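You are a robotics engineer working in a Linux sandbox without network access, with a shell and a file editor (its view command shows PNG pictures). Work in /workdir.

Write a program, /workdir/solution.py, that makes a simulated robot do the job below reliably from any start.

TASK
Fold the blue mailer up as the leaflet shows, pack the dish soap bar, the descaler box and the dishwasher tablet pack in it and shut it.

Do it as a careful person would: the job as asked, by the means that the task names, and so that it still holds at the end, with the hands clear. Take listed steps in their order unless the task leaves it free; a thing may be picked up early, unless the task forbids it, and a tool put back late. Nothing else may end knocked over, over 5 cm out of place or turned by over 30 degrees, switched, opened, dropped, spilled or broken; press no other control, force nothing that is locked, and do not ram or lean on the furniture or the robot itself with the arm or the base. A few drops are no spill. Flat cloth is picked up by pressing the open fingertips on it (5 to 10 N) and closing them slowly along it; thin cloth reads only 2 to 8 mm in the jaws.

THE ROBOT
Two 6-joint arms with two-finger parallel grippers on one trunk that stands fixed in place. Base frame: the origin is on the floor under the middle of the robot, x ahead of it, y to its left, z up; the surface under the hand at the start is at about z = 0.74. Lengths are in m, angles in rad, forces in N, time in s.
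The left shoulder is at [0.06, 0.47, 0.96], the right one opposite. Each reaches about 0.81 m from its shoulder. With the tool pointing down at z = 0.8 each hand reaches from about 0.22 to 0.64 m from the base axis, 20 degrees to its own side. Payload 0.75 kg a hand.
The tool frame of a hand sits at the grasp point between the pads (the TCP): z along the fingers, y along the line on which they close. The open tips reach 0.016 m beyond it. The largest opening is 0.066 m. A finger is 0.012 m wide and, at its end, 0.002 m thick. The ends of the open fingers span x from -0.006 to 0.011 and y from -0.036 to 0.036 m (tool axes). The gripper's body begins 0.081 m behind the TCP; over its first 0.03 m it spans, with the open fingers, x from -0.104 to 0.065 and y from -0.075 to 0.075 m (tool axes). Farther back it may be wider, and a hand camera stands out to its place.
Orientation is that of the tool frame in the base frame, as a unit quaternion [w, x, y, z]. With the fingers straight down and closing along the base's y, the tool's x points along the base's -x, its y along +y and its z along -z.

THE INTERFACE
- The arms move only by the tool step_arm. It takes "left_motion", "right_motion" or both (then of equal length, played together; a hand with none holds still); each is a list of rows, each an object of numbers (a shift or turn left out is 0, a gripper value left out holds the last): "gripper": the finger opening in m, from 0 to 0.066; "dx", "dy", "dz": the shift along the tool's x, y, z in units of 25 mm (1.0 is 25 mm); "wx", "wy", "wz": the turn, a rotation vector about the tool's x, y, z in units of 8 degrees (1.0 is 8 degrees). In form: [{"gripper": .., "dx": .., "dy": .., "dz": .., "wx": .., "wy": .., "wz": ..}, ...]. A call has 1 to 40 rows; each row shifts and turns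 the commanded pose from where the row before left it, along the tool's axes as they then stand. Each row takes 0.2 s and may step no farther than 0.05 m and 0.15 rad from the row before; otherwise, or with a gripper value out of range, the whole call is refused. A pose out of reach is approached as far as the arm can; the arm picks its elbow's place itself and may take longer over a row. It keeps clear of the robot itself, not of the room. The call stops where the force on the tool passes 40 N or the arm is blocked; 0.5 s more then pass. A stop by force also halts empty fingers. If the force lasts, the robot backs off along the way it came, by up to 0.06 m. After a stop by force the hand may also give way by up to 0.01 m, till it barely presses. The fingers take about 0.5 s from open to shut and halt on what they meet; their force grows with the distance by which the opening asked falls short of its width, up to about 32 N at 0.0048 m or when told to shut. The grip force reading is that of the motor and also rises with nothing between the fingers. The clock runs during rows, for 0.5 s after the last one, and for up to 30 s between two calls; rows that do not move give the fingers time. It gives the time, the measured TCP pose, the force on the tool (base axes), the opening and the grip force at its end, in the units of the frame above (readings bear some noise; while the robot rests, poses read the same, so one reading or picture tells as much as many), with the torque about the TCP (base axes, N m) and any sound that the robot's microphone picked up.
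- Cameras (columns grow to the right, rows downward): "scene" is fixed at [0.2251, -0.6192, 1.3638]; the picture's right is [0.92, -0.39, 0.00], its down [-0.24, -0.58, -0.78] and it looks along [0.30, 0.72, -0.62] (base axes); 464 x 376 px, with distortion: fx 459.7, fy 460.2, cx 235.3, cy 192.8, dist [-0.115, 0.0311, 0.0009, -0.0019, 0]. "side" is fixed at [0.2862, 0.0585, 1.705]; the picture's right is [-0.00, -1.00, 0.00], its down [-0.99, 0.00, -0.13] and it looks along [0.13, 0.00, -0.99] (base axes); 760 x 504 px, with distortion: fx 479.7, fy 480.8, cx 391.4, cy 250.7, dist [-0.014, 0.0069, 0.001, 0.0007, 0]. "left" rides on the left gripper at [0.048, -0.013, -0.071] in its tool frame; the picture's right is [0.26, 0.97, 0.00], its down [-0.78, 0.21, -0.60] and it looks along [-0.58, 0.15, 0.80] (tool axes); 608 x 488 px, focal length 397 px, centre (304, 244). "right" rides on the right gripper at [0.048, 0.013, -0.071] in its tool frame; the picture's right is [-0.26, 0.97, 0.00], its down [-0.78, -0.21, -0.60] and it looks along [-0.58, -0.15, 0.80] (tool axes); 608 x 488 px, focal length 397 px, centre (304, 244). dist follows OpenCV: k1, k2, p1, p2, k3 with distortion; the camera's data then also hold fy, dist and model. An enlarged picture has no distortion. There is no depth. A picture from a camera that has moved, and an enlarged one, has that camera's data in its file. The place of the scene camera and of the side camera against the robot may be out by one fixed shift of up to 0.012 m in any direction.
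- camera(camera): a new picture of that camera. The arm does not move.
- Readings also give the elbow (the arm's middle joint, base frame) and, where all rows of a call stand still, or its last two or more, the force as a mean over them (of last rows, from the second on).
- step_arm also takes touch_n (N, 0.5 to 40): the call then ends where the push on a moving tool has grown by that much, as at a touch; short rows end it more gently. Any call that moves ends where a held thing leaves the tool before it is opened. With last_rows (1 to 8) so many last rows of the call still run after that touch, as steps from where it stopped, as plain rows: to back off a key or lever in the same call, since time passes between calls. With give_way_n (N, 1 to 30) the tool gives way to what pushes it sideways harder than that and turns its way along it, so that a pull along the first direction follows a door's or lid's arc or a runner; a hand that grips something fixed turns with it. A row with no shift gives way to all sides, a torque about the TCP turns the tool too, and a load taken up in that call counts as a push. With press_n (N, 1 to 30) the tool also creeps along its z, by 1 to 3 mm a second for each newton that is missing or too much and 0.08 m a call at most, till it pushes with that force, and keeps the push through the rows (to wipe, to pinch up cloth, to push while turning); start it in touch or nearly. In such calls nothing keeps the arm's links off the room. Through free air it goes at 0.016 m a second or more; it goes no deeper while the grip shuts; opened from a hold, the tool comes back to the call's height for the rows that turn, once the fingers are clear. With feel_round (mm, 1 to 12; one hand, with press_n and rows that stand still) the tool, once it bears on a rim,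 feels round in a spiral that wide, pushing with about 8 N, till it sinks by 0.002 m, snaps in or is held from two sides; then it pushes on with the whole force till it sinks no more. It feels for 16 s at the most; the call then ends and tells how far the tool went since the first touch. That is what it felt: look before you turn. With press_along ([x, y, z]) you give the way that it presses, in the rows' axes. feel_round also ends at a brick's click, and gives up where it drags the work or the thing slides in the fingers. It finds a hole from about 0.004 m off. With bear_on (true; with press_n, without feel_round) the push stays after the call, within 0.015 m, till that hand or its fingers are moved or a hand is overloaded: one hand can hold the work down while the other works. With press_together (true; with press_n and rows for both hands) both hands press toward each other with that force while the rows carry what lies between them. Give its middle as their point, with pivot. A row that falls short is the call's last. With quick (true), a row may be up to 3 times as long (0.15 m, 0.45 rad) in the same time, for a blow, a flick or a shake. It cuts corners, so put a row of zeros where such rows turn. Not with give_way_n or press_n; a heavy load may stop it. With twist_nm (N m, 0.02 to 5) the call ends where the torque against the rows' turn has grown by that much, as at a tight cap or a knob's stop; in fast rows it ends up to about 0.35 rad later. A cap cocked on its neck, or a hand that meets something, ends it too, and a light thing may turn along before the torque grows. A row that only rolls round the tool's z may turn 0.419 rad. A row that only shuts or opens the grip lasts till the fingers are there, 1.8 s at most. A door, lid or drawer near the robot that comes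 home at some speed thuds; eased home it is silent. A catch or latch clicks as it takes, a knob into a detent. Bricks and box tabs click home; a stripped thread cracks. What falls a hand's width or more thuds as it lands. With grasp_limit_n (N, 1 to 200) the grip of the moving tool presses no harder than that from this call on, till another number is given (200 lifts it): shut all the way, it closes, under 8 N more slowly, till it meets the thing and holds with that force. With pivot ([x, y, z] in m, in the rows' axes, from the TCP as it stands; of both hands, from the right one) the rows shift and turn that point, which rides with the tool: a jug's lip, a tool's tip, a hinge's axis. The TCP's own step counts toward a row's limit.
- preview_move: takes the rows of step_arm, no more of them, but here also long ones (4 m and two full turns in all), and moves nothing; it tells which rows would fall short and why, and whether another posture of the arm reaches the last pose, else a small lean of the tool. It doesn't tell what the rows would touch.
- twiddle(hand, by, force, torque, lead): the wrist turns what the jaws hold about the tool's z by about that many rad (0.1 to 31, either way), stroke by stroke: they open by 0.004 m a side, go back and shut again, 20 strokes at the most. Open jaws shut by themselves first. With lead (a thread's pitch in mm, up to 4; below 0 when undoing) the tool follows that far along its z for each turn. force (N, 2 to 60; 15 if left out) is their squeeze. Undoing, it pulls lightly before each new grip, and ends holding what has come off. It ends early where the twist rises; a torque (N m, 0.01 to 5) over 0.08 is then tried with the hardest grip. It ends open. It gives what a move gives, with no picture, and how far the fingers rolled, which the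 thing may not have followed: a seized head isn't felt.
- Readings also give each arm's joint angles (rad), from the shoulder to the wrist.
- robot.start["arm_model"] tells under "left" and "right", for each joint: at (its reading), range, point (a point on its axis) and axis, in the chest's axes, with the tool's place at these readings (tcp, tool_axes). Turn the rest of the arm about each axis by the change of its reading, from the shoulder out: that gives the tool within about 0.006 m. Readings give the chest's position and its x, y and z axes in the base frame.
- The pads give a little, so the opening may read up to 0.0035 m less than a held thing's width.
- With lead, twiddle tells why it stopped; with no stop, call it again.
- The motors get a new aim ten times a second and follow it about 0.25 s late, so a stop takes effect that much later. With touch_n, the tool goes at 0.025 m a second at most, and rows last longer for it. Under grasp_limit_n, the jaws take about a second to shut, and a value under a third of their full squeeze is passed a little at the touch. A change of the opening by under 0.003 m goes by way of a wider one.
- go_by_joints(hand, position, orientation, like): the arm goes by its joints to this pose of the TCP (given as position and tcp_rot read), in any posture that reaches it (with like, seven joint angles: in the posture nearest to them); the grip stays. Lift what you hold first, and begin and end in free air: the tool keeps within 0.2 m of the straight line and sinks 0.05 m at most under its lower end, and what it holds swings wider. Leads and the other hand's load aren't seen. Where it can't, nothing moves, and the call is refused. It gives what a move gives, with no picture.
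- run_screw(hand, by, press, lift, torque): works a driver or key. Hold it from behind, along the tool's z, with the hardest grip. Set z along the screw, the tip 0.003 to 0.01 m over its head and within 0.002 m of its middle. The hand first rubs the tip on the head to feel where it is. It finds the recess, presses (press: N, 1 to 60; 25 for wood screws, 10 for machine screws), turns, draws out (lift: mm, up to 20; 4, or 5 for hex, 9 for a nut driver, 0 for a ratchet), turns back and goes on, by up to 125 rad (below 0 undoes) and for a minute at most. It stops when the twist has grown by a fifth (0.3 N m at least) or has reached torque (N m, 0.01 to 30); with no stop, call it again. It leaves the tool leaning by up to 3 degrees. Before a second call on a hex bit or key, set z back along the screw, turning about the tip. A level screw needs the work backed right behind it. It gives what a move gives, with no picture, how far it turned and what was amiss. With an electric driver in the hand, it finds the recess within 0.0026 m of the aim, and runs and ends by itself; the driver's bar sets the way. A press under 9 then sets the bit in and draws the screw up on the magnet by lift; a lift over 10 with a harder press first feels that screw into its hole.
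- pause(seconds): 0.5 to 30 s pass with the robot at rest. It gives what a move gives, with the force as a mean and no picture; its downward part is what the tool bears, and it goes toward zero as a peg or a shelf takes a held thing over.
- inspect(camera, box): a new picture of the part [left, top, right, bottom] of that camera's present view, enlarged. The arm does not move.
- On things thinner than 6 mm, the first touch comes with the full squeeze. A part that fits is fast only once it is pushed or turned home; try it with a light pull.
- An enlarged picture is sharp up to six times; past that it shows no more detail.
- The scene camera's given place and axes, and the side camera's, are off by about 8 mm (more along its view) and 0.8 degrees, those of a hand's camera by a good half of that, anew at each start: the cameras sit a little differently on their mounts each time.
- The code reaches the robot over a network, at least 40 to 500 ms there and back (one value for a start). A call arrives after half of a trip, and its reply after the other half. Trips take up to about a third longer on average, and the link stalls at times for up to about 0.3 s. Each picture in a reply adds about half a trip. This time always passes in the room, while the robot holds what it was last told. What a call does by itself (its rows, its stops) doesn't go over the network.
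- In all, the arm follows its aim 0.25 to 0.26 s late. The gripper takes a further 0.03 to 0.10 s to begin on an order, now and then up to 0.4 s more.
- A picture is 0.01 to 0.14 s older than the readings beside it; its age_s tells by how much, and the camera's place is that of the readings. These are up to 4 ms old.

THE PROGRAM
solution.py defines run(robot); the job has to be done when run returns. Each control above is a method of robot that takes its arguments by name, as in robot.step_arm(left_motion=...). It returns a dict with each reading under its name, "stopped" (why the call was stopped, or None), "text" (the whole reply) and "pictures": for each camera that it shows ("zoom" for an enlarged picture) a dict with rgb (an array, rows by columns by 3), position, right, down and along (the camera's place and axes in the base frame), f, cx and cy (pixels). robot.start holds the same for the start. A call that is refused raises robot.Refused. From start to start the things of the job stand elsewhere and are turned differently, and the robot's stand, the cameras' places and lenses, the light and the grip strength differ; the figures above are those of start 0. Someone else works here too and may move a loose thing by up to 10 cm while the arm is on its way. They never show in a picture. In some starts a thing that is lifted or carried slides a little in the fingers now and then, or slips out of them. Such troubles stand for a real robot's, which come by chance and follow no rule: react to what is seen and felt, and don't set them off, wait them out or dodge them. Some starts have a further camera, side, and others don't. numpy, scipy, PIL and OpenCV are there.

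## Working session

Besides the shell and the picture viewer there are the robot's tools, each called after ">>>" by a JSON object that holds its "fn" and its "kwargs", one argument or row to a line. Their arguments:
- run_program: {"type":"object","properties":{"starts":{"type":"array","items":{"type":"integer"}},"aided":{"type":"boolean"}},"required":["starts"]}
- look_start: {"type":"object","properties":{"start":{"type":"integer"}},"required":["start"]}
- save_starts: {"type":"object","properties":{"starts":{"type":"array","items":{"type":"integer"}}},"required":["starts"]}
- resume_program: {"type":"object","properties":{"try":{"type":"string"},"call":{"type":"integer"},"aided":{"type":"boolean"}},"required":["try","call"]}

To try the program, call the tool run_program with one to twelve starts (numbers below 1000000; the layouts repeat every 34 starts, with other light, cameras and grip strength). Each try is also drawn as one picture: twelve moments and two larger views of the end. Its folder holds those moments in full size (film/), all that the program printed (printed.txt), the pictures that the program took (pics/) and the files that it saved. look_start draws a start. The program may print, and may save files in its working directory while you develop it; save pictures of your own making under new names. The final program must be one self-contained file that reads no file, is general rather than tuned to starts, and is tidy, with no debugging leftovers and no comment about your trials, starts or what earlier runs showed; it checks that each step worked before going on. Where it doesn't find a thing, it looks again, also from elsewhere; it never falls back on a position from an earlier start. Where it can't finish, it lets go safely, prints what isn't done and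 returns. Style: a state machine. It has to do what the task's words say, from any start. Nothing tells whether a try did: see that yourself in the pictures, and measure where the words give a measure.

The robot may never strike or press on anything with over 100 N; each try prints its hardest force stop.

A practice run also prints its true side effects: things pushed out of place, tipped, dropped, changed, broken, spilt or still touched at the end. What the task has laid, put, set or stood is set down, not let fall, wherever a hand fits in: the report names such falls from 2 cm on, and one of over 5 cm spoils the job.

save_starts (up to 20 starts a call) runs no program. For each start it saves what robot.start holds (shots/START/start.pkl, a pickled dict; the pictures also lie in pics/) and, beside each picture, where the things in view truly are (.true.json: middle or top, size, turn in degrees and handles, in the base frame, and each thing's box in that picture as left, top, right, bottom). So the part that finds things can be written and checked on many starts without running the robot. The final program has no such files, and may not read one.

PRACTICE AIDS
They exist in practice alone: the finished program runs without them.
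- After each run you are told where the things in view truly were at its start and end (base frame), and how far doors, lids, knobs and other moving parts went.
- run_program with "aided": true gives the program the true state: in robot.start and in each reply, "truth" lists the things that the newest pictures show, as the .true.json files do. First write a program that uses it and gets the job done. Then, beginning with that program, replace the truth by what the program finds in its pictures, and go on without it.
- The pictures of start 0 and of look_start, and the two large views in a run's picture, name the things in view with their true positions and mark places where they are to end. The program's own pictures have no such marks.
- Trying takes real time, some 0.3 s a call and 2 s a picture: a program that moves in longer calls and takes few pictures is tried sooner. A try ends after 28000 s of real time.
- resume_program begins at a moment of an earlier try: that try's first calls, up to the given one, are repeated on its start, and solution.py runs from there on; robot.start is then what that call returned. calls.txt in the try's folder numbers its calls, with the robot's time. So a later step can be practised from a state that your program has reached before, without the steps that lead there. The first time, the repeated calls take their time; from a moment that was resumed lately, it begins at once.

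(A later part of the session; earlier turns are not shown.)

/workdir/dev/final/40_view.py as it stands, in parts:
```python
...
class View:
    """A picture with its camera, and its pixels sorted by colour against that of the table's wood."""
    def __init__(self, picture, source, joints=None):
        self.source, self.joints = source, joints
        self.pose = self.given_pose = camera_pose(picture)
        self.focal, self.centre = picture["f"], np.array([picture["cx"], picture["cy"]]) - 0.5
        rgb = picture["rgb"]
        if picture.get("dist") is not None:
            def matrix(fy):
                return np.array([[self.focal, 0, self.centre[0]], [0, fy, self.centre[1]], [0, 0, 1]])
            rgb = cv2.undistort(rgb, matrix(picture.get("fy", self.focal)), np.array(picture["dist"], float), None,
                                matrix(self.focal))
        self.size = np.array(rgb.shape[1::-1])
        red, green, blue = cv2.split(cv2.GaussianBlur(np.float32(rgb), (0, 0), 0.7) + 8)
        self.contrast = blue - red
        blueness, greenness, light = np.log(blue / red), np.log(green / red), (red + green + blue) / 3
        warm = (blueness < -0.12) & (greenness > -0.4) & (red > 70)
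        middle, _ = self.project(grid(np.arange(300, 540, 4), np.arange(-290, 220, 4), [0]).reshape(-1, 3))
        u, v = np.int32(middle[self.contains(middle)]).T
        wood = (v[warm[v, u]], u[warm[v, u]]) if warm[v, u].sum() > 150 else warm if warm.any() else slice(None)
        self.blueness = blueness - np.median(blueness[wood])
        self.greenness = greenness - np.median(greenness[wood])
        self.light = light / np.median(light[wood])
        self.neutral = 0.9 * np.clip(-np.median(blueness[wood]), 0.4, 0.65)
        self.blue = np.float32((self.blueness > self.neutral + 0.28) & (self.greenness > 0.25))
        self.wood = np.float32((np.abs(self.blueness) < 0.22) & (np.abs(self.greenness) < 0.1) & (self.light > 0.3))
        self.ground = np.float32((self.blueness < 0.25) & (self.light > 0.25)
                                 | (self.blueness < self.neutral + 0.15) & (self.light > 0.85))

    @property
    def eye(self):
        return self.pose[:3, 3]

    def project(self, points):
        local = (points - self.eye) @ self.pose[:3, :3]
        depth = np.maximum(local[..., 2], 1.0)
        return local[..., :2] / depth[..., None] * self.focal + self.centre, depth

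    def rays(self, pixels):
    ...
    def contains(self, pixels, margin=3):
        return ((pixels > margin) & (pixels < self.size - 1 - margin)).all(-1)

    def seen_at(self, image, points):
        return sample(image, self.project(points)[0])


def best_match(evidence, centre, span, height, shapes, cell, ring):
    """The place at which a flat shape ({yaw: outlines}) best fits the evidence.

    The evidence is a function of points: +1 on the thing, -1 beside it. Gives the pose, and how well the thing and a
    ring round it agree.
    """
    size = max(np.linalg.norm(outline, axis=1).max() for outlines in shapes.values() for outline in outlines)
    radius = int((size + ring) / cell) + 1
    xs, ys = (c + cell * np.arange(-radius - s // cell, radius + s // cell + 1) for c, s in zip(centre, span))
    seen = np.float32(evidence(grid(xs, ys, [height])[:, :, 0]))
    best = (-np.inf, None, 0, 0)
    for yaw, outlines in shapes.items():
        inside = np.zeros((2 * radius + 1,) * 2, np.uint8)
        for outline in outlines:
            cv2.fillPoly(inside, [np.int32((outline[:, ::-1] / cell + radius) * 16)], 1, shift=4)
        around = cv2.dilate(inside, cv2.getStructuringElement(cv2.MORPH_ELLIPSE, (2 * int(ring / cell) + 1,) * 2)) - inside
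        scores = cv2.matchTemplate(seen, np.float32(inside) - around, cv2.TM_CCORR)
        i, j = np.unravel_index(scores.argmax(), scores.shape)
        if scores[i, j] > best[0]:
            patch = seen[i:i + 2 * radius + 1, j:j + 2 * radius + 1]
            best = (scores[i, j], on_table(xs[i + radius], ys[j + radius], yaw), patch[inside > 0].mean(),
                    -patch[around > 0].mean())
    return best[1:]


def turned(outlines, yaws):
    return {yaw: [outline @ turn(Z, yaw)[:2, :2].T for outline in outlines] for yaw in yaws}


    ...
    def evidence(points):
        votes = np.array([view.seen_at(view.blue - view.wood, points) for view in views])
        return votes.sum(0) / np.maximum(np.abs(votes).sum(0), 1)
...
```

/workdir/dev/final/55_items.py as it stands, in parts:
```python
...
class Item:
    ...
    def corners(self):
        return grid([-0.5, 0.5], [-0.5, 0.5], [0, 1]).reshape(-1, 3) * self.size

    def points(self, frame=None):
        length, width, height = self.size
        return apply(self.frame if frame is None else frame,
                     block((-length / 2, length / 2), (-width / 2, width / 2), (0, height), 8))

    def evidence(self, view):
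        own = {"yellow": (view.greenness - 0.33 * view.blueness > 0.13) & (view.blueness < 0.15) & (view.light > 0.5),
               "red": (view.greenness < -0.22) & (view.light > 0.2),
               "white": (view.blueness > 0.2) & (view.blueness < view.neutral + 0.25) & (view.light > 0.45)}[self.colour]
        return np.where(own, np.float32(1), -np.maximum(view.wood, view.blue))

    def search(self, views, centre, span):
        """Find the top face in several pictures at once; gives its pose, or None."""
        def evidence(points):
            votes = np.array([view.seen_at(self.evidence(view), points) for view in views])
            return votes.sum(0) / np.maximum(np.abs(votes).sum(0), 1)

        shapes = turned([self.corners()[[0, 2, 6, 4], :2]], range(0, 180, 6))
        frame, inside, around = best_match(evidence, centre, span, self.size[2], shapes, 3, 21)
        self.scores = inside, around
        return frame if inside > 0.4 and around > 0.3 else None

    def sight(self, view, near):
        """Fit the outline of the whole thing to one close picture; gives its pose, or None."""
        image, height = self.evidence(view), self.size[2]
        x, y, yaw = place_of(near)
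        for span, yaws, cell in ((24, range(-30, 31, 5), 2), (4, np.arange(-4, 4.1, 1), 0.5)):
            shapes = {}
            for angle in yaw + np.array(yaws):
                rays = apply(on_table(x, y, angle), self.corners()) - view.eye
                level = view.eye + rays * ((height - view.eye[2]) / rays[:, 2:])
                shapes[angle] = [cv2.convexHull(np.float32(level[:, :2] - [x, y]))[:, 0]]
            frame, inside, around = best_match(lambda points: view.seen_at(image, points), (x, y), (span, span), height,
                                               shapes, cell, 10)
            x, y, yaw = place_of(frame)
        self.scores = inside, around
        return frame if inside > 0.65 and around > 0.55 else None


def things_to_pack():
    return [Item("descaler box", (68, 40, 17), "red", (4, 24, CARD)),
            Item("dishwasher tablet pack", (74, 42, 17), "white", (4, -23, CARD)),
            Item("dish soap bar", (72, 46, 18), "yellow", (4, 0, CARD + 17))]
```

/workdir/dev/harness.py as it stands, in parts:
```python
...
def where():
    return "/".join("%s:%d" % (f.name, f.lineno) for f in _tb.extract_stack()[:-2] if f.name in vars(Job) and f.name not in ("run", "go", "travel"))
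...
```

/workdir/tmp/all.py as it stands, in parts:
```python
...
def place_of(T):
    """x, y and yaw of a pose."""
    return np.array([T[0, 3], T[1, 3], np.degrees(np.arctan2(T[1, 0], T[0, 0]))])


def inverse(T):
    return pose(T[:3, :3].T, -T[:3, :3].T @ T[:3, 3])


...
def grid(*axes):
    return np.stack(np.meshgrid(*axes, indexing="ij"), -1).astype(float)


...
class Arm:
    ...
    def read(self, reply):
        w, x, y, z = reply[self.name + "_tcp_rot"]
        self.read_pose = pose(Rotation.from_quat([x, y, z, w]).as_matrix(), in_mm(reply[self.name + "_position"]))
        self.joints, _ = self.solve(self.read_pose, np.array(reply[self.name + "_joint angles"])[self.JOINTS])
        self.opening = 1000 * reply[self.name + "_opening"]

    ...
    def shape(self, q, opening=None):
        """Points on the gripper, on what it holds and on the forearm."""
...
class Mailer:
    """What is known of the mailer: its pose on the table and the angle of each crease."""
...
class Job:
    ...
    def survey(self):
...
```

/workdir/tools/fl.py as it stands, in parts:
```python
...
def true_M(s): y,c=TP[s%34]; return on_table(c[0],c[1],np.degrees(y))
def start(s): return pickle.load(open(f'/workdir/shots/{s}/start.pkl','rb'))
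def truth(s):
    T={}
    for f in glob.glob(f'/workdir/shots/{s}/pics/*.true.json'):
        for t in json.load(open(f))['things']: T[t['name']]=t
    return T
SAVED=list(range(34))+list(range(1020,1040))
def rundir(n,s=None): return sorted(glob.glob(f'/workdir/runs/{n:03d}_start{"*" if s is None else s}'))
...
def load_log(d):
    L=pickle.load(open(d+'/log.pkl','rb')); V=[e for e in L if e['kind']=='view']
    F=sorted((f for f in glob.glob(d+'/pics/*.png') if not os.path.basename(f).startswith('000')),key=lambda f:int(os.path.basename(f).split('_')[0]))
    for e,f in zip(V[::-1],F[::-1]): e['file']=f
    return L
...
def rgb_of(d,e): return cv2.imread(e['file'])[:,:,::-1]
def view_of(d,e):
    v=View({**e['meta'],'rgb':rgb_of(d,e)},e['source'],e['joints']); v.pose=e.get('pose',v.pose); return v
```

View /workdir/tmp/a.png

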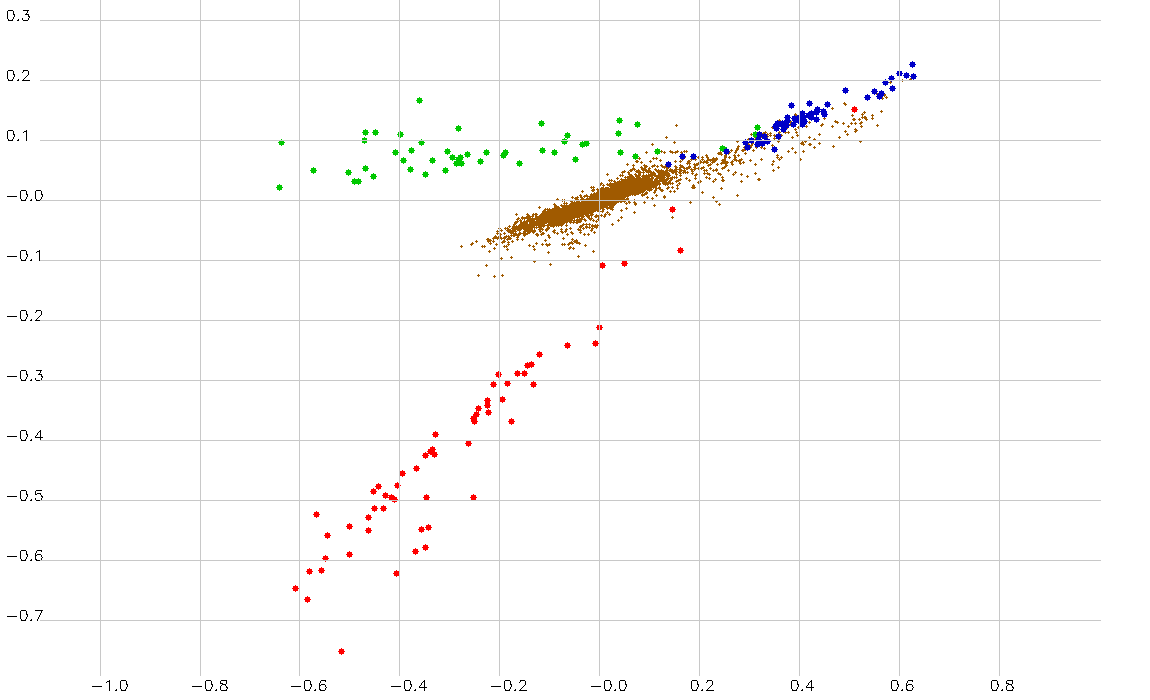

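```bash
cd /workdir; python3 - <<'EOF'
p='dev/final/40_view.py'; s=open(p).read()
a=s.index("        self.blueness = blueness - np.median"); b=s.index("    @property\n    def eye")
s=s[:a]+'''        self.blueness, greenness = blueness - np.median(blueness[wood]), greenness - np.median(greenness[wood])
        self.tint = greenness - 0.3 * self.blueness
        self.light = light / np.median(light[wood])
        self.neutral = 0.9 * np.clip(-np.median(blueness[wood]), 0.33, 0.65)
        self.blue = np.float32((self.blueness > self.neutral + 0.28) & (greenness > 0.25))
        self.wood = np.float32((self.blueness < 0.5 * self.neutral) & (np.abs(self.tint) < 0.05) & (self.light > 0.3))
        self.ground = np.float32((self.blueness < 0.25) & (self.light > 0.25)
                                 | (self.blueness < self.neutral + 0.15) & (self.light > 0.85))

'''+s[b:]
open(p,'w').write(s)
p='dev/final/55_items.py'; s=open(p).read()
a=s.index('        own = {"yellow"'); b=s.index("        return np.where(own")
s=s[:a]+'''        own = {"yellow": (view.tint > 0.06) & (view.blueness < 0.25) & (view.light > 0.5),
               "red": (view.tint < -0.09) & (view.light > 0.25),
               "white": (np.abs(view.blueness / view.neutral - 1.1) < 0.55) & (view.light > 0.6)}[self.colour]
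'''+s[b:]
s=s.replace("""            votes = np.array([view.seen_at(self.evidence(view), points) for view in views])
            return votes.sum(0) / np.maximum(np.abs(votes).sum(0), 1)
""","""            votes = np.array([view.seen_at(self.evidence(view), points) for view in views])
            return votes.sum(0) / np.maximum(np.abs(votes).sum(0), 1) * room.on_table(points)
""").replace("def search(self, views, centre, span):","def search(self, views, room, centre, span):")
open(p,'w').write(s)
EOF
cat > dev/final/60_room.py <<'EOF'
# ---------------------------------------------------------------- the room

class Room:
    """The table's edges, and a map of what stands round the work place: the robot's stand, the rack, the leaflet."""

    CELL = 5
    XS, YS, ZS = np.arange(100, 801, CELL), np.arange(-560, 561, CELL), np.arange(0, 301, CELL)
    CELLS = grid(XS, YS, [0])[:, :, 0]
    STAND_EDGE, STAND_HEIGHT, RACK_HEIGHT, LEAFLET_SLOPE = 175, 80, 120, 2

    def __init__(self):
        self.front, self.right = self.XS[0], self.YS[0]
        self.set_heights(np.zeros(self.CELLS.shape[:2]))

    def find_edges(self, views, blank):
        """The table ends at a straight line beyond which all is greyer than the wood."""
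        def step(points, outward):
            total = 0
            for view in views:
                beyond = points + 5 * outward
                greyer = view.seen_at(view.blueness, beyond) - view.seen_at(view.blueness, points - 5 * outward)
                floor = (view.seen_at(view.light, beyond) > 0.3) & (view.seen_at(view.blue, beyond) == 0)
                total += view.seen_at(view.wood, points - 5 * outward) * floor * np.clip(greyer - 0.04, 0, 0.15)
            return total

        x, y = blank[:2, 3]
        self.front = self.XS[(step(self.CELLS, -X).sum(1) * (self.XS < x - 40)).argmax()]
        self.right = self.YS[(step(self.CELLS, -Y).sum(0) * (self.YS < y - 150)).argmax()]

    def on_table(self, points, margin=0):
        return (points[..., 0] > self.front + margin) & (points[..., 1] > self.right + margin)

    def find_obstacles(self, views, loose):
        """Whatever hides the wood and is not one of the loose things (given as points) is in the way."""
        wood = sum(view.seen_at(view.wood, self.CELLS) for view in views)
        other = sum(view.seen_at((1 - view.wood) * (view.light > 0.6), self.CELLS) for view in views)
        taken = cKDTree(loose[:, :2]).query(self.CELLS[..., :2])[0] < 14
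        blocked = self.on_table(self.CELLS, 10) & ~taken & (wood < np.maximum(other, 0.5))
        blocked = ndimage.binary_opening(blocked, np.ones((5, 5)), border_value=1)
        beside = blocked & (np.abs(self.CELLS[..., 0] - 400) < 80) & (self.CELLS[..., 1] > 180)
        self.rack = self.CELLS[beside, 1].min(initial=self.YS[-1])
        heights = self.LEAFLET_SLOPE * self.CELL * np.cumsum(blocked, axis=0) * blocked
        self.set_heights(np.where(self.YS > self.rack - 15, self.RACK_HEIGHT * blocked, heights))

    def set_heights(self, heights):
        self.heights = heights
        solid = self.ZS < np.where(self.XS[:, None] <= self.STAND_EDGE, self.STAND_HEIGHT, heights)[..., None]
        self.distance = np.int16(self.CELL * (ndimage.distance_transform_edt(~solid) - ndimage.distance_transform_edt(solid)))

    def leaflet_foot(self, right, left):
        """How far ahead the table is free between two values of y."""
        ahead = (self.heights > 0) & (self.CELLS[..., 0] > 480) & (right < self.YS) & (self.YS < left)
        return self.CELLS[ahead, 0].min(initial=self.XS[-1])

    def clearance(self, points):
        cells = np.rint((points - [self.XS[0], self.YS[0], 0]) / self.CELL).astype(int)
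        cells = np.clip(cells, 0, np.array(self.distance.shape) - 1)
        return self.distance[tuple(cells.T)].min() - self.CELL / 2


EOF
cat > tmp/b1.py <<'EOF'
exec(open('/workdir/tools/fl.py').read())
C=pickle.load(open('tmp/survey.pkl','rb')); ims=[]
for d in rundir(64):
    s=int(d.split('start')[-1]); L=load_log(d); V=[view_of(d,e) for e in L[:11]]
    for v,p in zip(V,C[s][0]): v.pose=p
    T=truth(s); B=true_M(s)@inverse(C[s][1]); o=[]; t=time.time(); R=Room(); R.find_edges(V,C[s][1]); loose=[Mailer(C[s][1]).points()]
    for it in things_to_pack():
        f=it.search(V,R,(470,10),(260,430)); tr=np.r_[np.array(T[it.name]['centre'][:2])*1000,T[it.name]['yaw']]
        if f is None: o.append('NONE %.2f %.2f'%it.scores); continue
        loose.append(it.points(f))
        e=place_of(B@f)-tr; e[2]=(e[2]+90)%180-90; o.append('%s %.2f %.2f'%(np.int32(e),*it.scores))
    R.find_obstacles(V,np.vstack(loose))
    print(s,R.front,R.right,R.rack,R.leaflet_foot(-230,100),*o,'%.1fs'%(time.time()-t))
    e=L[11]; v=view_of(d,e); v.pose=C[s][0][11]; rgb=rgb_of(d,e); G=grid(np.arange(100,801,2.5),np.arange(-560,561,2.5),[0])[:,:,0]
    im=np.stack([v.seen_at(np.ascontiguousarray(rgb[:,:,c]),G) for c in (2,1,0)],-1); H=cv2.resize(np.float32(R.heights),im.shape[1::-1],interpolation=0)
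    im[H>0]=im[H>0]*.5+np.c_[0*H[H>0],0*H[H>0],np.minimum(H[H>0],127)]; im[int((R.front-100)/2.5)]=(0,255,0); im[:,int((R.right+560)/2.5)]=(0,255,0); ims.append(im[::-1,::-1])
cv2.imwrite('tmp/a.png',np.vstack([np.hstack(ims[i:i+3]) for i in (0,3,6,9)]))
EOF
export OMP_NUM_THREADS=1; time python3 tmp/b1.py
```

```text
0 240 -390 350.0 680.0 [-2 -3 -1] 0.93 0.75 [-1  0  0] 0.95 0.82 [ 0 -2  1] 0.78 0.95 2.7s
10 165 -350 395.0 545.0 [0 0 7] 0.93 0.58 [-4  0  0] 0.93 0.64 [1 0 1] 0.89 0.87 2.4s
12 190 -440 300.0 625.0 [ 0  0 -3] 0.93 0.84 [-1  3  2] 0.91 0.87 [ 0 -2 -3] 0.84 0.83 3.1s
15 195 -390 325.0 650.0 [3 0 8] 0.86 0.70 [0 1 2] 0.79 0.99 [-3 -2 -1] 0.93 0.68 3.4s
17 240 -440 300.0 645.0 [-1 -2 -5] 0.93 0.73 [-299  483  -49] 0.64 0.98 [-2  0  6] 0.81 0.90 2.5s
21 240 -345 395.0 700.0 [-3  0 -4] 0.78 0.63 [ 0  1 -2] 0.85 0.96 [0 0 1] 0.78 0.92 2.8s
23 205 -340 400.0 555.0 [-1  0  3] 0.92 0.84 [ 0  0 -6] 0.90 0.89 [-1  1 -5] 0.80 0.96 3.2s
28 240 -490 245.0 705.0 [-2 -4  1] 0.86 0.76 [-2  3 -1] 0.95 0.81 NONE 0.15 0.98 3.0s
3 195 -495 245.0 670.0 [ 1  0 -6] 0.92 0.75 [-4  2  0] 0.76 0.83 [-2 -2  0] 0.74 0.76 2.0s
33 240 -390 350.0 655.0 [0 0 7] 0.92 0.60 [-4  3  5] 0.96 0.71 [1 0 0] 0.89 0.93 1.6s
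5 290 -440 295.0 735.0 [-3  0  0] 0.86 0.61 NONE 0.25 0.98 [ 0  1 -4] 0.55 0.87 6.0s
6 240 -390 350.0 645.0 [ 0 -1  0] 0.95 0.64 [-203  541   56] 0.74 0.97 [ 0 -2 -3] 0.75 0.94 4.2s
real	0m43.014s
user	0m23.929s
sys	0m18.793s
```

View /workdir/tmp/a.png

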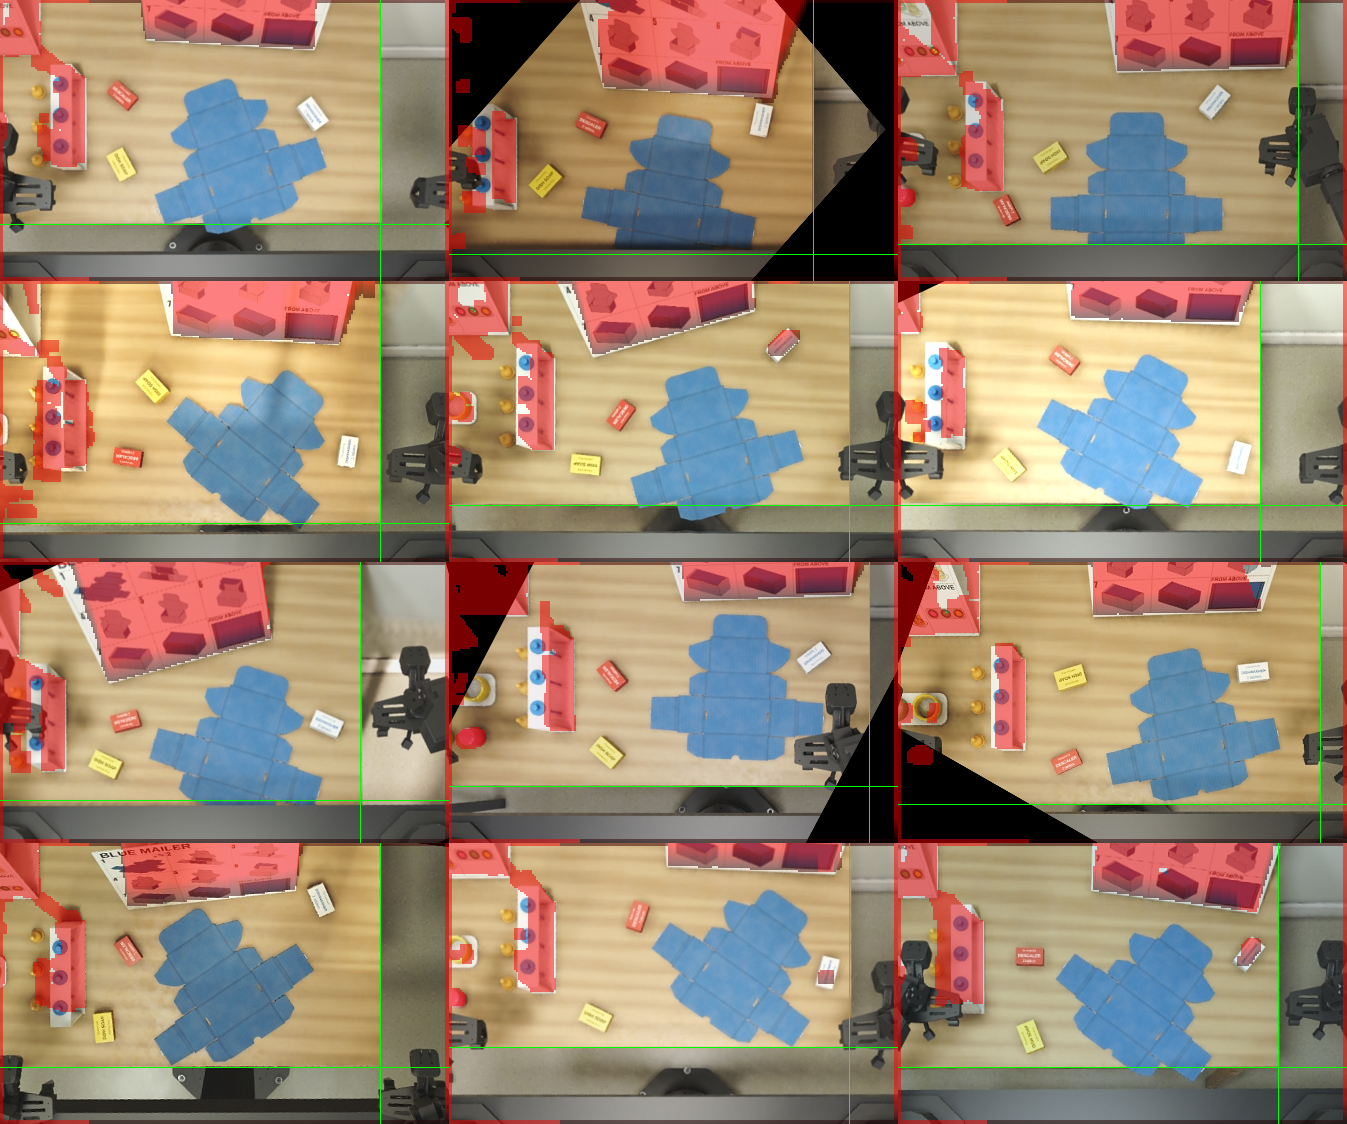

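```bash
cd /workdir; cat > tmp/b3.py <<'EOF'
exec(open('/workdir/tools/fl.py').read())
C=pickle.load(open('tmp/survey.pkl','rb')); rows=[]
for s,n in ((28,2),(5,1),(17,1),(17,2),(6,1),(5,2)):
    d=rundir(64,s)[0]; L=load_log(d); it=things_to_pack()[n]; c=np.array(truth(s)[it.name]['centre'][:2])*1000
    G=grid(c[0]+np.arange(-70,70),c[1]+np.arange(-70,70),[17])[:,:,0]; r=[];r2=[]
    for i in range(12):
        v=view_of(d,L[i]); v.pose=C[s][0][i]; rgb=rgb_of(d,L[i])
        r.append(np.stack([v.seen_at(np.ascontiguousarray(rgb[:,:,c]),G) for c in (2,1,0)],-1)); r2.append(np.uint8(127+127*v.seen_at(it.evidence(v),G))[...,None].repeat(3,2))
    rows+=[np.hstack(r),np.hstack(r2)]
cv2.imwrite('tmp/a.png',cv2.resize(np.vstack(rows),None,fx=.8,fy=.8))
EOF
export OMP_NUM_THREADS=1; time python3 tmp/b3.py
```

```text
real	0m3.284s
user	0m3.083s
sys	0m0.243s
```

View /workdir/tmp/a.png

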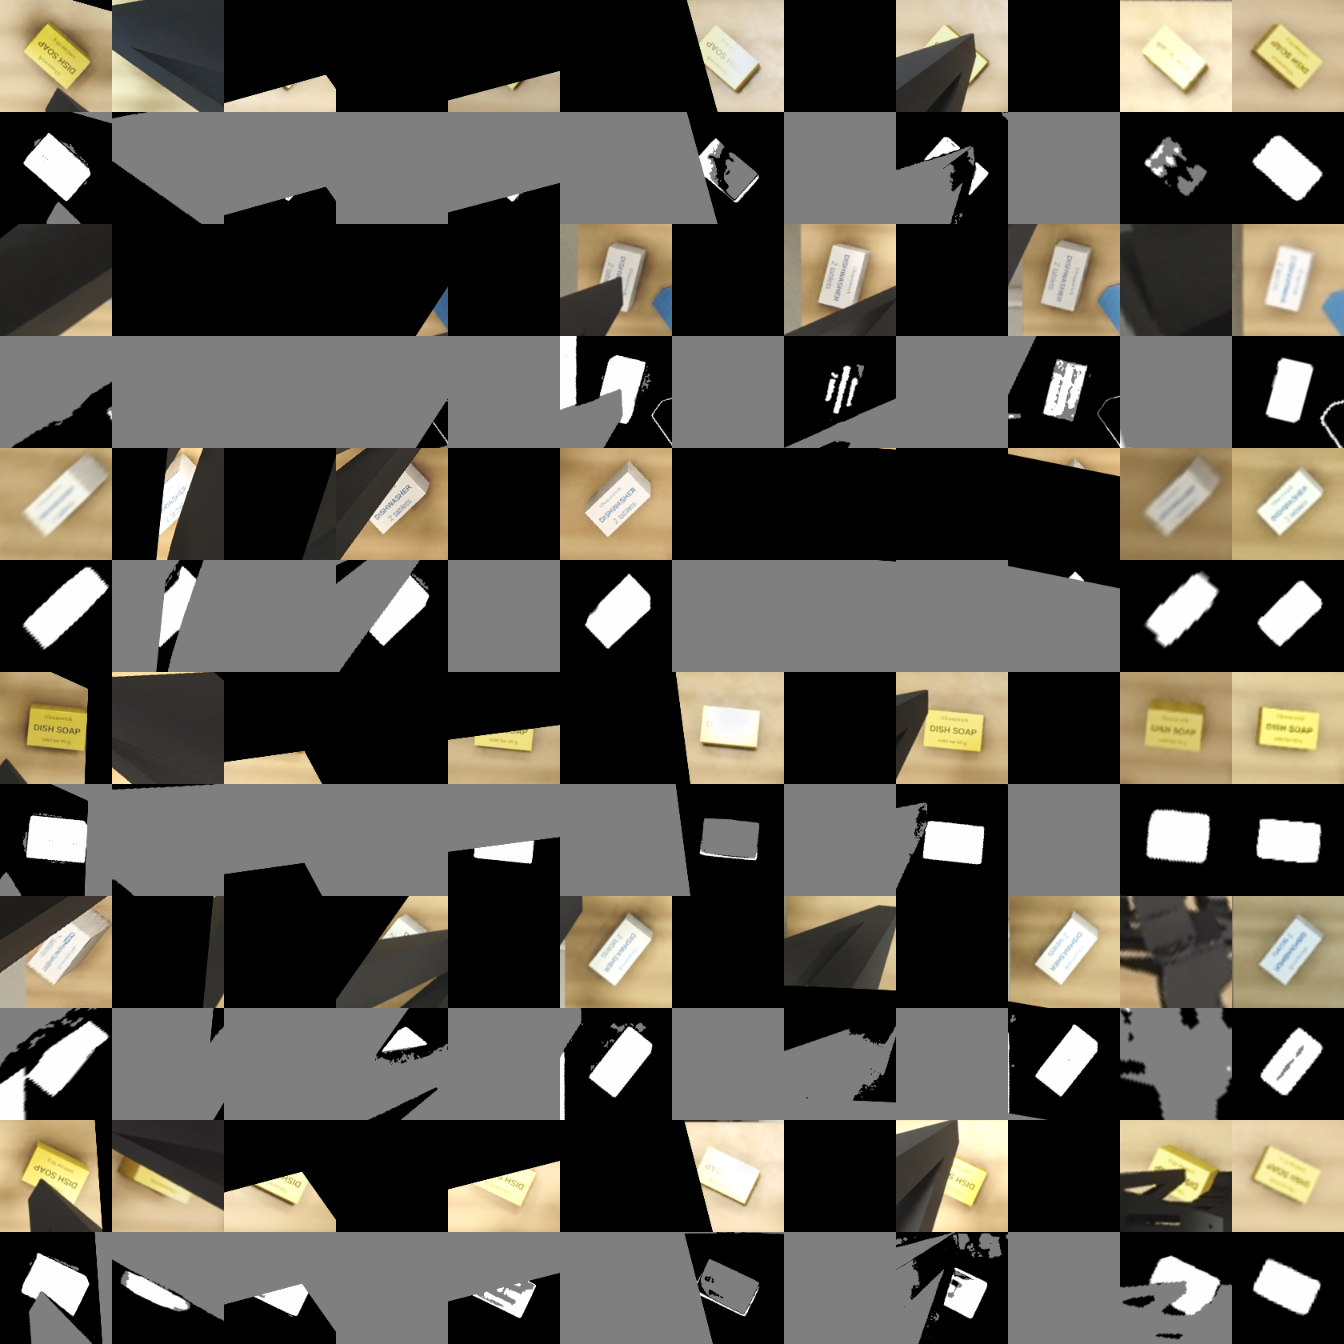

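```bash
cd /workdir; python3 - <<'EOF'
p='dev/final/40_view.py'; s=open(p).read()
a=s.index("        middle, _ = self.project(grid("); b=s.index("        self.blueness, greenness = ")
s=s[:a]+'''        middle, _ = self.project(grid(np.arange(300, 540, 3), np.arange(-310, 230, 3), [0]).reshape(-1, 3))
        u, v = np.int32(middle[self.contains(middle)]).T
        if warm[v, u].sum() > 100:
            wood = v[warm[v, u]], u[warm[v, u]]
        else:
            wood = blueness <= np.percentile(blueness, 15)
'''+s[b:]
open(p,'w').write(s)
p='dev/final/55_items.py'; s=open(p).read()
a=s.index("    def evidence(self, view):"); b=s.index("        shapes = turned([self.corners()")
s=s[:a]+'''    def evidence(self, view):
        """+1 for a pixel of its colour, +0.3 for one that may be glare on it, -1 for a pixel of something else."""
        colours = {"yellow": (view.tint > 0.06) & (view.blueness < 0.25) & (view.light > 0.5),
                   "red": (view.tint < -0.09) & (view.light > 0.25),
                   "white": (np.abs(view.blueness / view.neutral - 1.1) < 0.55) & (view.light > 0.5)}
        own, glare = colours.pop(self.colour), colours.pop("white", False) & (view.light > 1.05)
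        other = np.any([view.wood, view.blue, *colours.values()], axis=0)
        return np.float32(np.select([own, glare, other], [1, 0.3, -1]))

    def search(self, views, room, centre, span):
        """Find the top face in several pictures at once; gives its pose, or None."""
        def evidence(points):
            votes = np.array([view.seen_at(self.evidence(view), points) for view in views])
            return votes.sum(0) / np.maximum(np.abs(votes).sum(0), 1) * room.on_table(points)

'''+s[b:]
s=s.replace("inside > 0.4 and around > 0.3","inside > 0.3 and around > 0.3").replace("inside > 0.65 and around > 0.55","inside > 0.45 and around > 0.55")
open(p,'w').write(s)
EOF
export OMP_NUM_THREADS=1; time python3 tmp/b1.py
cat > tmp/b4.py <<'EOF'
exec(open('/workdir/tools/fl.py').read())
for s in SAVED:
    st=start(s); V=[View(p,n) for n,p in st['pictures'].items()]; T=truth(s); R=Room(); R.find_edges(V,true_M(s)); o=[]
    for it in things_to_pack():
        f=it.search(V,R,(470,10),(260,430)); tr=np.r_[np.array(T[it.name]['centre'][:2])*1000,T[it.name]['yaw']]
        if f is None or np.linalg.norm(place_of(f)[:2]-tr[:2])>30: o.append('%s %s %.2f %.2f'%(it.colour,None if f is None else np.int32(place_of(f)),*it.scores))
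    if o: print(s,o)
EOF
time python3 tmp/b4.py
```

```text
0 240 -390 350.0 680.0 [ -49 -471   -7] 0.92 0.87 [-1  0  0] 0.95 0.81 [ 0 -2  1] 0.78 0.95 15.5s
10 165 -350 395.0 545.0 [0 0 7] 0.93 0.58 [-4  0  0] 0.93 0.68 [1 0 1] 0.89 0.87 4.8s
12 190 -440 300.0 625.0 [ 264 -517  -69] 0.87 0.88 [-1  3  2] 0.91 0.87 [ 0 -2 -3] 0.84 0.83 2.6s
15 195 -390 205.0 645.0 [  13 -543  -87] 0.82 0.97 [0 1 2] 0.79 0.98 [-161 -481  -49] 0.55 1.00 4.0s
17 240 -440 300.0 645.0 [ 170 -398  -11] 0.91 0.82 [-3  1 -7] 0.92 0.74 [-2  0  6] 0.81 0.91 14.2s
21 240 -345 395.0 700.0 [-242 -431  -70] 0.81 0.96 [-2  1 -2] 0.85 0.96 [0 0 1] 0.78 0.92 9.7s
23 205 -340 210.0 555.0 [  -9 -497  -38] 0.96 0.91 [ 0  0 -6] 0.90 0.88 [-1  1 -5] 0.80 0.94 12.3s
28 240 -490 245.0 705.0 [  41 -496  -88] 0.80 0.92 [-2  3 -1] 0.94 0.83 [ 232 -508   83] 0.56 0.97 11.8s
3 195 -495 245.0 670.0 [ 1  0 -6] 0.93 0.75 [-4  2  0] 0.76 0.83 [-2 -2  0] 0.74 0.76 16.3s
33 240 -390 350.0 660.0 [ 121 -474  -16] 0.93 0.74 [-4  3  5] 0.96 0.71 [ 1 -3 -6] 0.81 0.94 14.1s
5 290 -440 295.0 590.0 NONE 0.27 0.99 [-4  4 -4] 0.85 0.96 [ 0  1 -4] 0.58 0.86 29.5s
6 240 -390 350.0 645.0 [   3 -541   48] 0.57 0.91 [-1  3  2] 0.83 0.86 [ 0 -2 -3] 0.76 0.93 4.1s
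0 ['red [ 512 -218   42] 0.65 0.86', 'yellow [ 512 -218   29] 0.45 0.93']
1 ['red [ 275 -173   66] 0.32 0.87']
3 ['red None 0.23 0.85']
5 ['red [ 476 -371  162] 0.30 0.92', 'yellow None 0.15 0.93']
6 ['red None 0.26 0.78', 'white None 0.77 0.28', 'yellow None 0.13 0.83']
7 ['red None 0.17 0.86', 'yellow None 0.04 0.92']
9 ['red None 0.00 0.85']
10 ['yellow None 0.26 0.83']
11 ['red None 0.26 0.89']
13 ['red [ 542 -266   48] 0.59 0.87', 'yellow [ 542 -266   59] 0.39 0.93']
14 ['red None 0.21 0.94', 'yellow None 0.06 0.98']
15 ['red [ 386 -314  162] 0.46 0.72', 'yellow [ 386 -314    0] 0.37 0.84']
17 ['red [ 647 -272  132] 0.43 0.84']
21 ['white None 0.02 0.77']
23 ['red None 0.20 0.89']
24 ['white None 0.15 0.59']
25 ['red None 0.23 0.94', 'yellow None 0.07 0.97']
27 ['red [ 611 -269   42] 0.44 0.88']
28 ['white [419 355  66] 0.72 0.44']
30 ['white None 0.26 0.67']
33 ['white None 0.22 0.68']
1020 ['red None 0.03 0.85']
1021 ['red None 0.25 0.91']
1023 ['red [ 512 -320  108] 0.32 0.87', 'yellow None 0.21 0.92']
1025 ['red [ 452 -368  162] 0.51 0.92', 'yellow [ 452 -371  162] 0.32 0.96']
1027 ['red None 0.20 0.87', 'yellow None 0.08 0.90']
1028 ['white [653 361  90] 0.47 0.58', 'yellow [452 259  59] 0.61 0.45']
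1029 ['white None -0.18 0.95']
1031 ['red [ 509 -368   18] 0.45 0.91', 'yellow [ 509 -368   18] 0.31 0.97']
1032 ['red [ 551 -236  138] 0.40 0.83', 'yellow None 0.23 0.91']
1033 ['red [ 533 -263   48] 0.56 0.82']
1034 ['red [ 473 -323   42] 0.42 0.89']
1035 ['red [ 380 -314  162] 0.42 0.67', 'yellow None 0.22 0.83']
1037 ['white None 0.25 0.57', 'yellow None 0.20 0.72']
1038 ['red None 0.24 0.93']
1039 ['white None 0.27 0.65']
real	2m33.785s
user	0m27.989s
sys	1m34.028s

real	4m10.126s
user	0m49.967s
sys	2m29.096s
```

```bash
cd /workdir; sed -i 's/return votes.sum(0) \/ np.maximum(np.abs(votes).sum(0), 1) \* room.on_table(points)/return votes.sum(0) \/ np.maximum(np.count_nonzero(votes, axis=0), 1) * room.on_table(points)/; s/\[1, 0.3, -1\]/[1, 0.2, -1]/; s/+0.3 for one/+0.2 for one/' dev/final/55_items.py
cat > tools/env.sh <<'EOF'
export OMP_NUM_THREADS=1 OPENBLAS_NUM_THREADS=1 MALLOC_TRIM_THRESHOLD_=1000000000 MALLOC_MMAP_THRESHOLD_=1000000000; cd /workdir
EOF
. tools/env.sh; free -m | head -2; time python3 tmp/b1.py; time python3 tmp/b4.py
```

```text
               total        used        free      shared  buff/cache   available
Mem:            3991         356        3362          13         495        3635
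0 240 -390 350.0 680.0 [-2 -3 -1] 0.90 0.73 [-1  0  0] 0.93 0.80 [ 0 -2  1] 0.74 0.94 11.2s
10 165 -350 395.0 545.0 [0 0 7] 0.89 0.56 [-4  0  0] 0.91 0.63 [1 0 1] 0.88 0.84 3.3s
12 190 -440 300.0 625.0 [ 0  0 -3] 0.85 0.77 [-1  3  2] 0.90 0.85 [ 0 -2 -3] 0.83 0.81 1.8s
15 195 -390 325.0 645.0 [3 0 8] 0.74 0.68 [0 1 2] 0.79 0.97 [-3 -2 -1] 0.91 0.69 3.2s
17 240 -440 300.0 645.0 [-1 -2 -5] 0.87 0.72 [-3  1 -7] 0.90 0.73 [-2  0  6] 0.67 0.89 1.8s
21 240 -345 395.0 700.0 NONE 0.14 0.93 [-2  1 -2] 0.84 0.94 [0 0 1] 0.70 0.90 1.7s
23 205 -340 400.0 555.0 [-1  0  3] 0.86 0.83 [ 0  0 -6] 0.89 0.87 [-1  1 -5] 0.73 0.91 1.8s
28 240 -490 245.0 705.0 [-2 -4  1] 0.80 0.75 [-2  3 -1] 0.91 0.81 NONE 0.14 0.97 2.2s
3 195 -495 245.0 670.0 [ 1  0 -6] 0.84 0.74 [-4  2  0] 0.75 0.81 [-2 -2  0] 0.71 0.73 1.7s
33 240 -390 350.0 660.0 [0 0 7] 0.87 0.58 [-4  3  5] 0.94 0.68 [ 1 -3 -6] 0.80 0.92 1.7s
5 290 -440 295.0 735.0 [-3  0  0] 0.84 0.59 [-4  4 -4] 0.83 0.94 [ 0  1 -4] 0.45 0.84 2.0s
6 240 -390 350.0 645.0 [ 0 -1  0] 0.89 0.61 [-1  3  2] 0.81 0.82 [ 0 -2 -3] 0.56 0.90 1.7s
0 ['red None 0.12 0.80']
6 ['red None 0.05 0.73', 'white None -0.17 0.75']
9 ['red [347 310 156] 0.35 0.58']
11 ['red None -0.01 0.79']
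12 ['white None -0.18 0.88']
13 ['red None 0.09 0.80']
14 ['red None -0.06 0.87', 'yellow None -0.14 0.93']
21 ['white None 0.03 0.74']
24 ['white None 0.15 0.55']
25 ['red None 0.02 0.88']
28 ['white [419 355  66] 0.69 0.44']
30 ['white None 0.25 0.66']
33 ['white None 0.22 0.66']
1020 ['red None -0.11 0.76']
1025 ['red None 0.12 0.85', 'yellow None 0.01 0.88']
1028 ['red None -0.22 0.83', 'white [653 361  90] 0.42 0.55', 'yellow [455 259  59] 0.56 0.46']
1029 ['white None -0.18 0.93']
1031 ['red None 0.10 0.84']
1032 ['red None 0.04 0.73']
1037 ['white None 0.25 0.56', 'yellow None 0.19 0.70']
1039 ['white None 0.26 0.64']
real	0m41.233s
user	0m25.619s
sys	0m12.669s

real	0m47.737s
user	0m45.894s
sys	0m1.279s
```

```bash
cd /workdir; . tools/env.sh; sed -i 's/scores = cv2.matchTemplate(seen, np.float32(inside) - around, cv2.TM_CCORR)/scores = cv2.matchTemplate(seen, np.float32(inside \/ inside.sum() - 0.6 * around \/ around.sum()), cv2.TM_CCORR)/' dev/final/40_view.py; python3 tmp/b1.py
```

```text
0 240 -390 350.0 680.0 [-2 -3 -1] 0.90 0.73 [-1  0  0] 0.93 0.80 [ 0 -2  1] 0.74 0.94 4.1s
10 165 -350 395.0 545.0 [0 0 1] 0.94 0.55 [-4  0  0] 0.91 0.63 [1 0 1] 0.88 0.84 2.1s
12 190 -440 300.0 625.0 [ 0  0 -3] 0.85 0.77 [-1  3  2] 0.90 0.85 [ 0 -2  2] 0.88 0.77 1.7s
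15 195 -390 325.0 645.0 [3 0 8] 0.74 0.68 [ 0  1 -3] 0.82 0.95 [-3 -2 -1] 0.91 0.69 1.9s
17 240 -440 300.0 645.0 [-1 -2  0] 0.90 0.70 [-3  1 -1] 0.92 0.73 [0 1 0] 0.70 0.87 1.8s
21 240 -345 395.0 700.0 [-3 -2  1] 0.76 0.58 [-2  1 -2] 0.84 0.94 [ 0  0 -4] 0.73 0.86 1.7s
23 205 -340 400.0 555.0 [-1  0 -2] 0.89 0.79 [0 0 0] 0.93 0.87 [-1  1  0] 0.76 0.91 1.7s
28 240 -490 245.0 705.0 [-2 -4  1] 0.80 0.75 [-2  3 -1] 0.91 0.81 NONE 0.14 0.97 1.8s
3 195 -495 245.0 670.0 [1 0 0] 0.87 0.71 [-4  2 -6] 0.77 0.77 [-2 -2  0] 0.71 0.73 1.6s
33 240 -390 350.0 660.0 [0 0 1] 0.92 0.57 [-4  3  0] 0.96 0.66 [1 0 0] 0.87 0.90 1.6s
5 290 -440 295.0 735.0 [-3  0  0] 0.84 0.59 [-4  4 -4] 0.83 0.94 [2 1 1] 0.47 0.84 1.8s
6 240 -390 350.0 645.0 [ 0 -1  0] 0.89 0.61 [-1  3  2] 0.81 0.82 [ 0 -2  2] 0.59 0.90 1.7s
```

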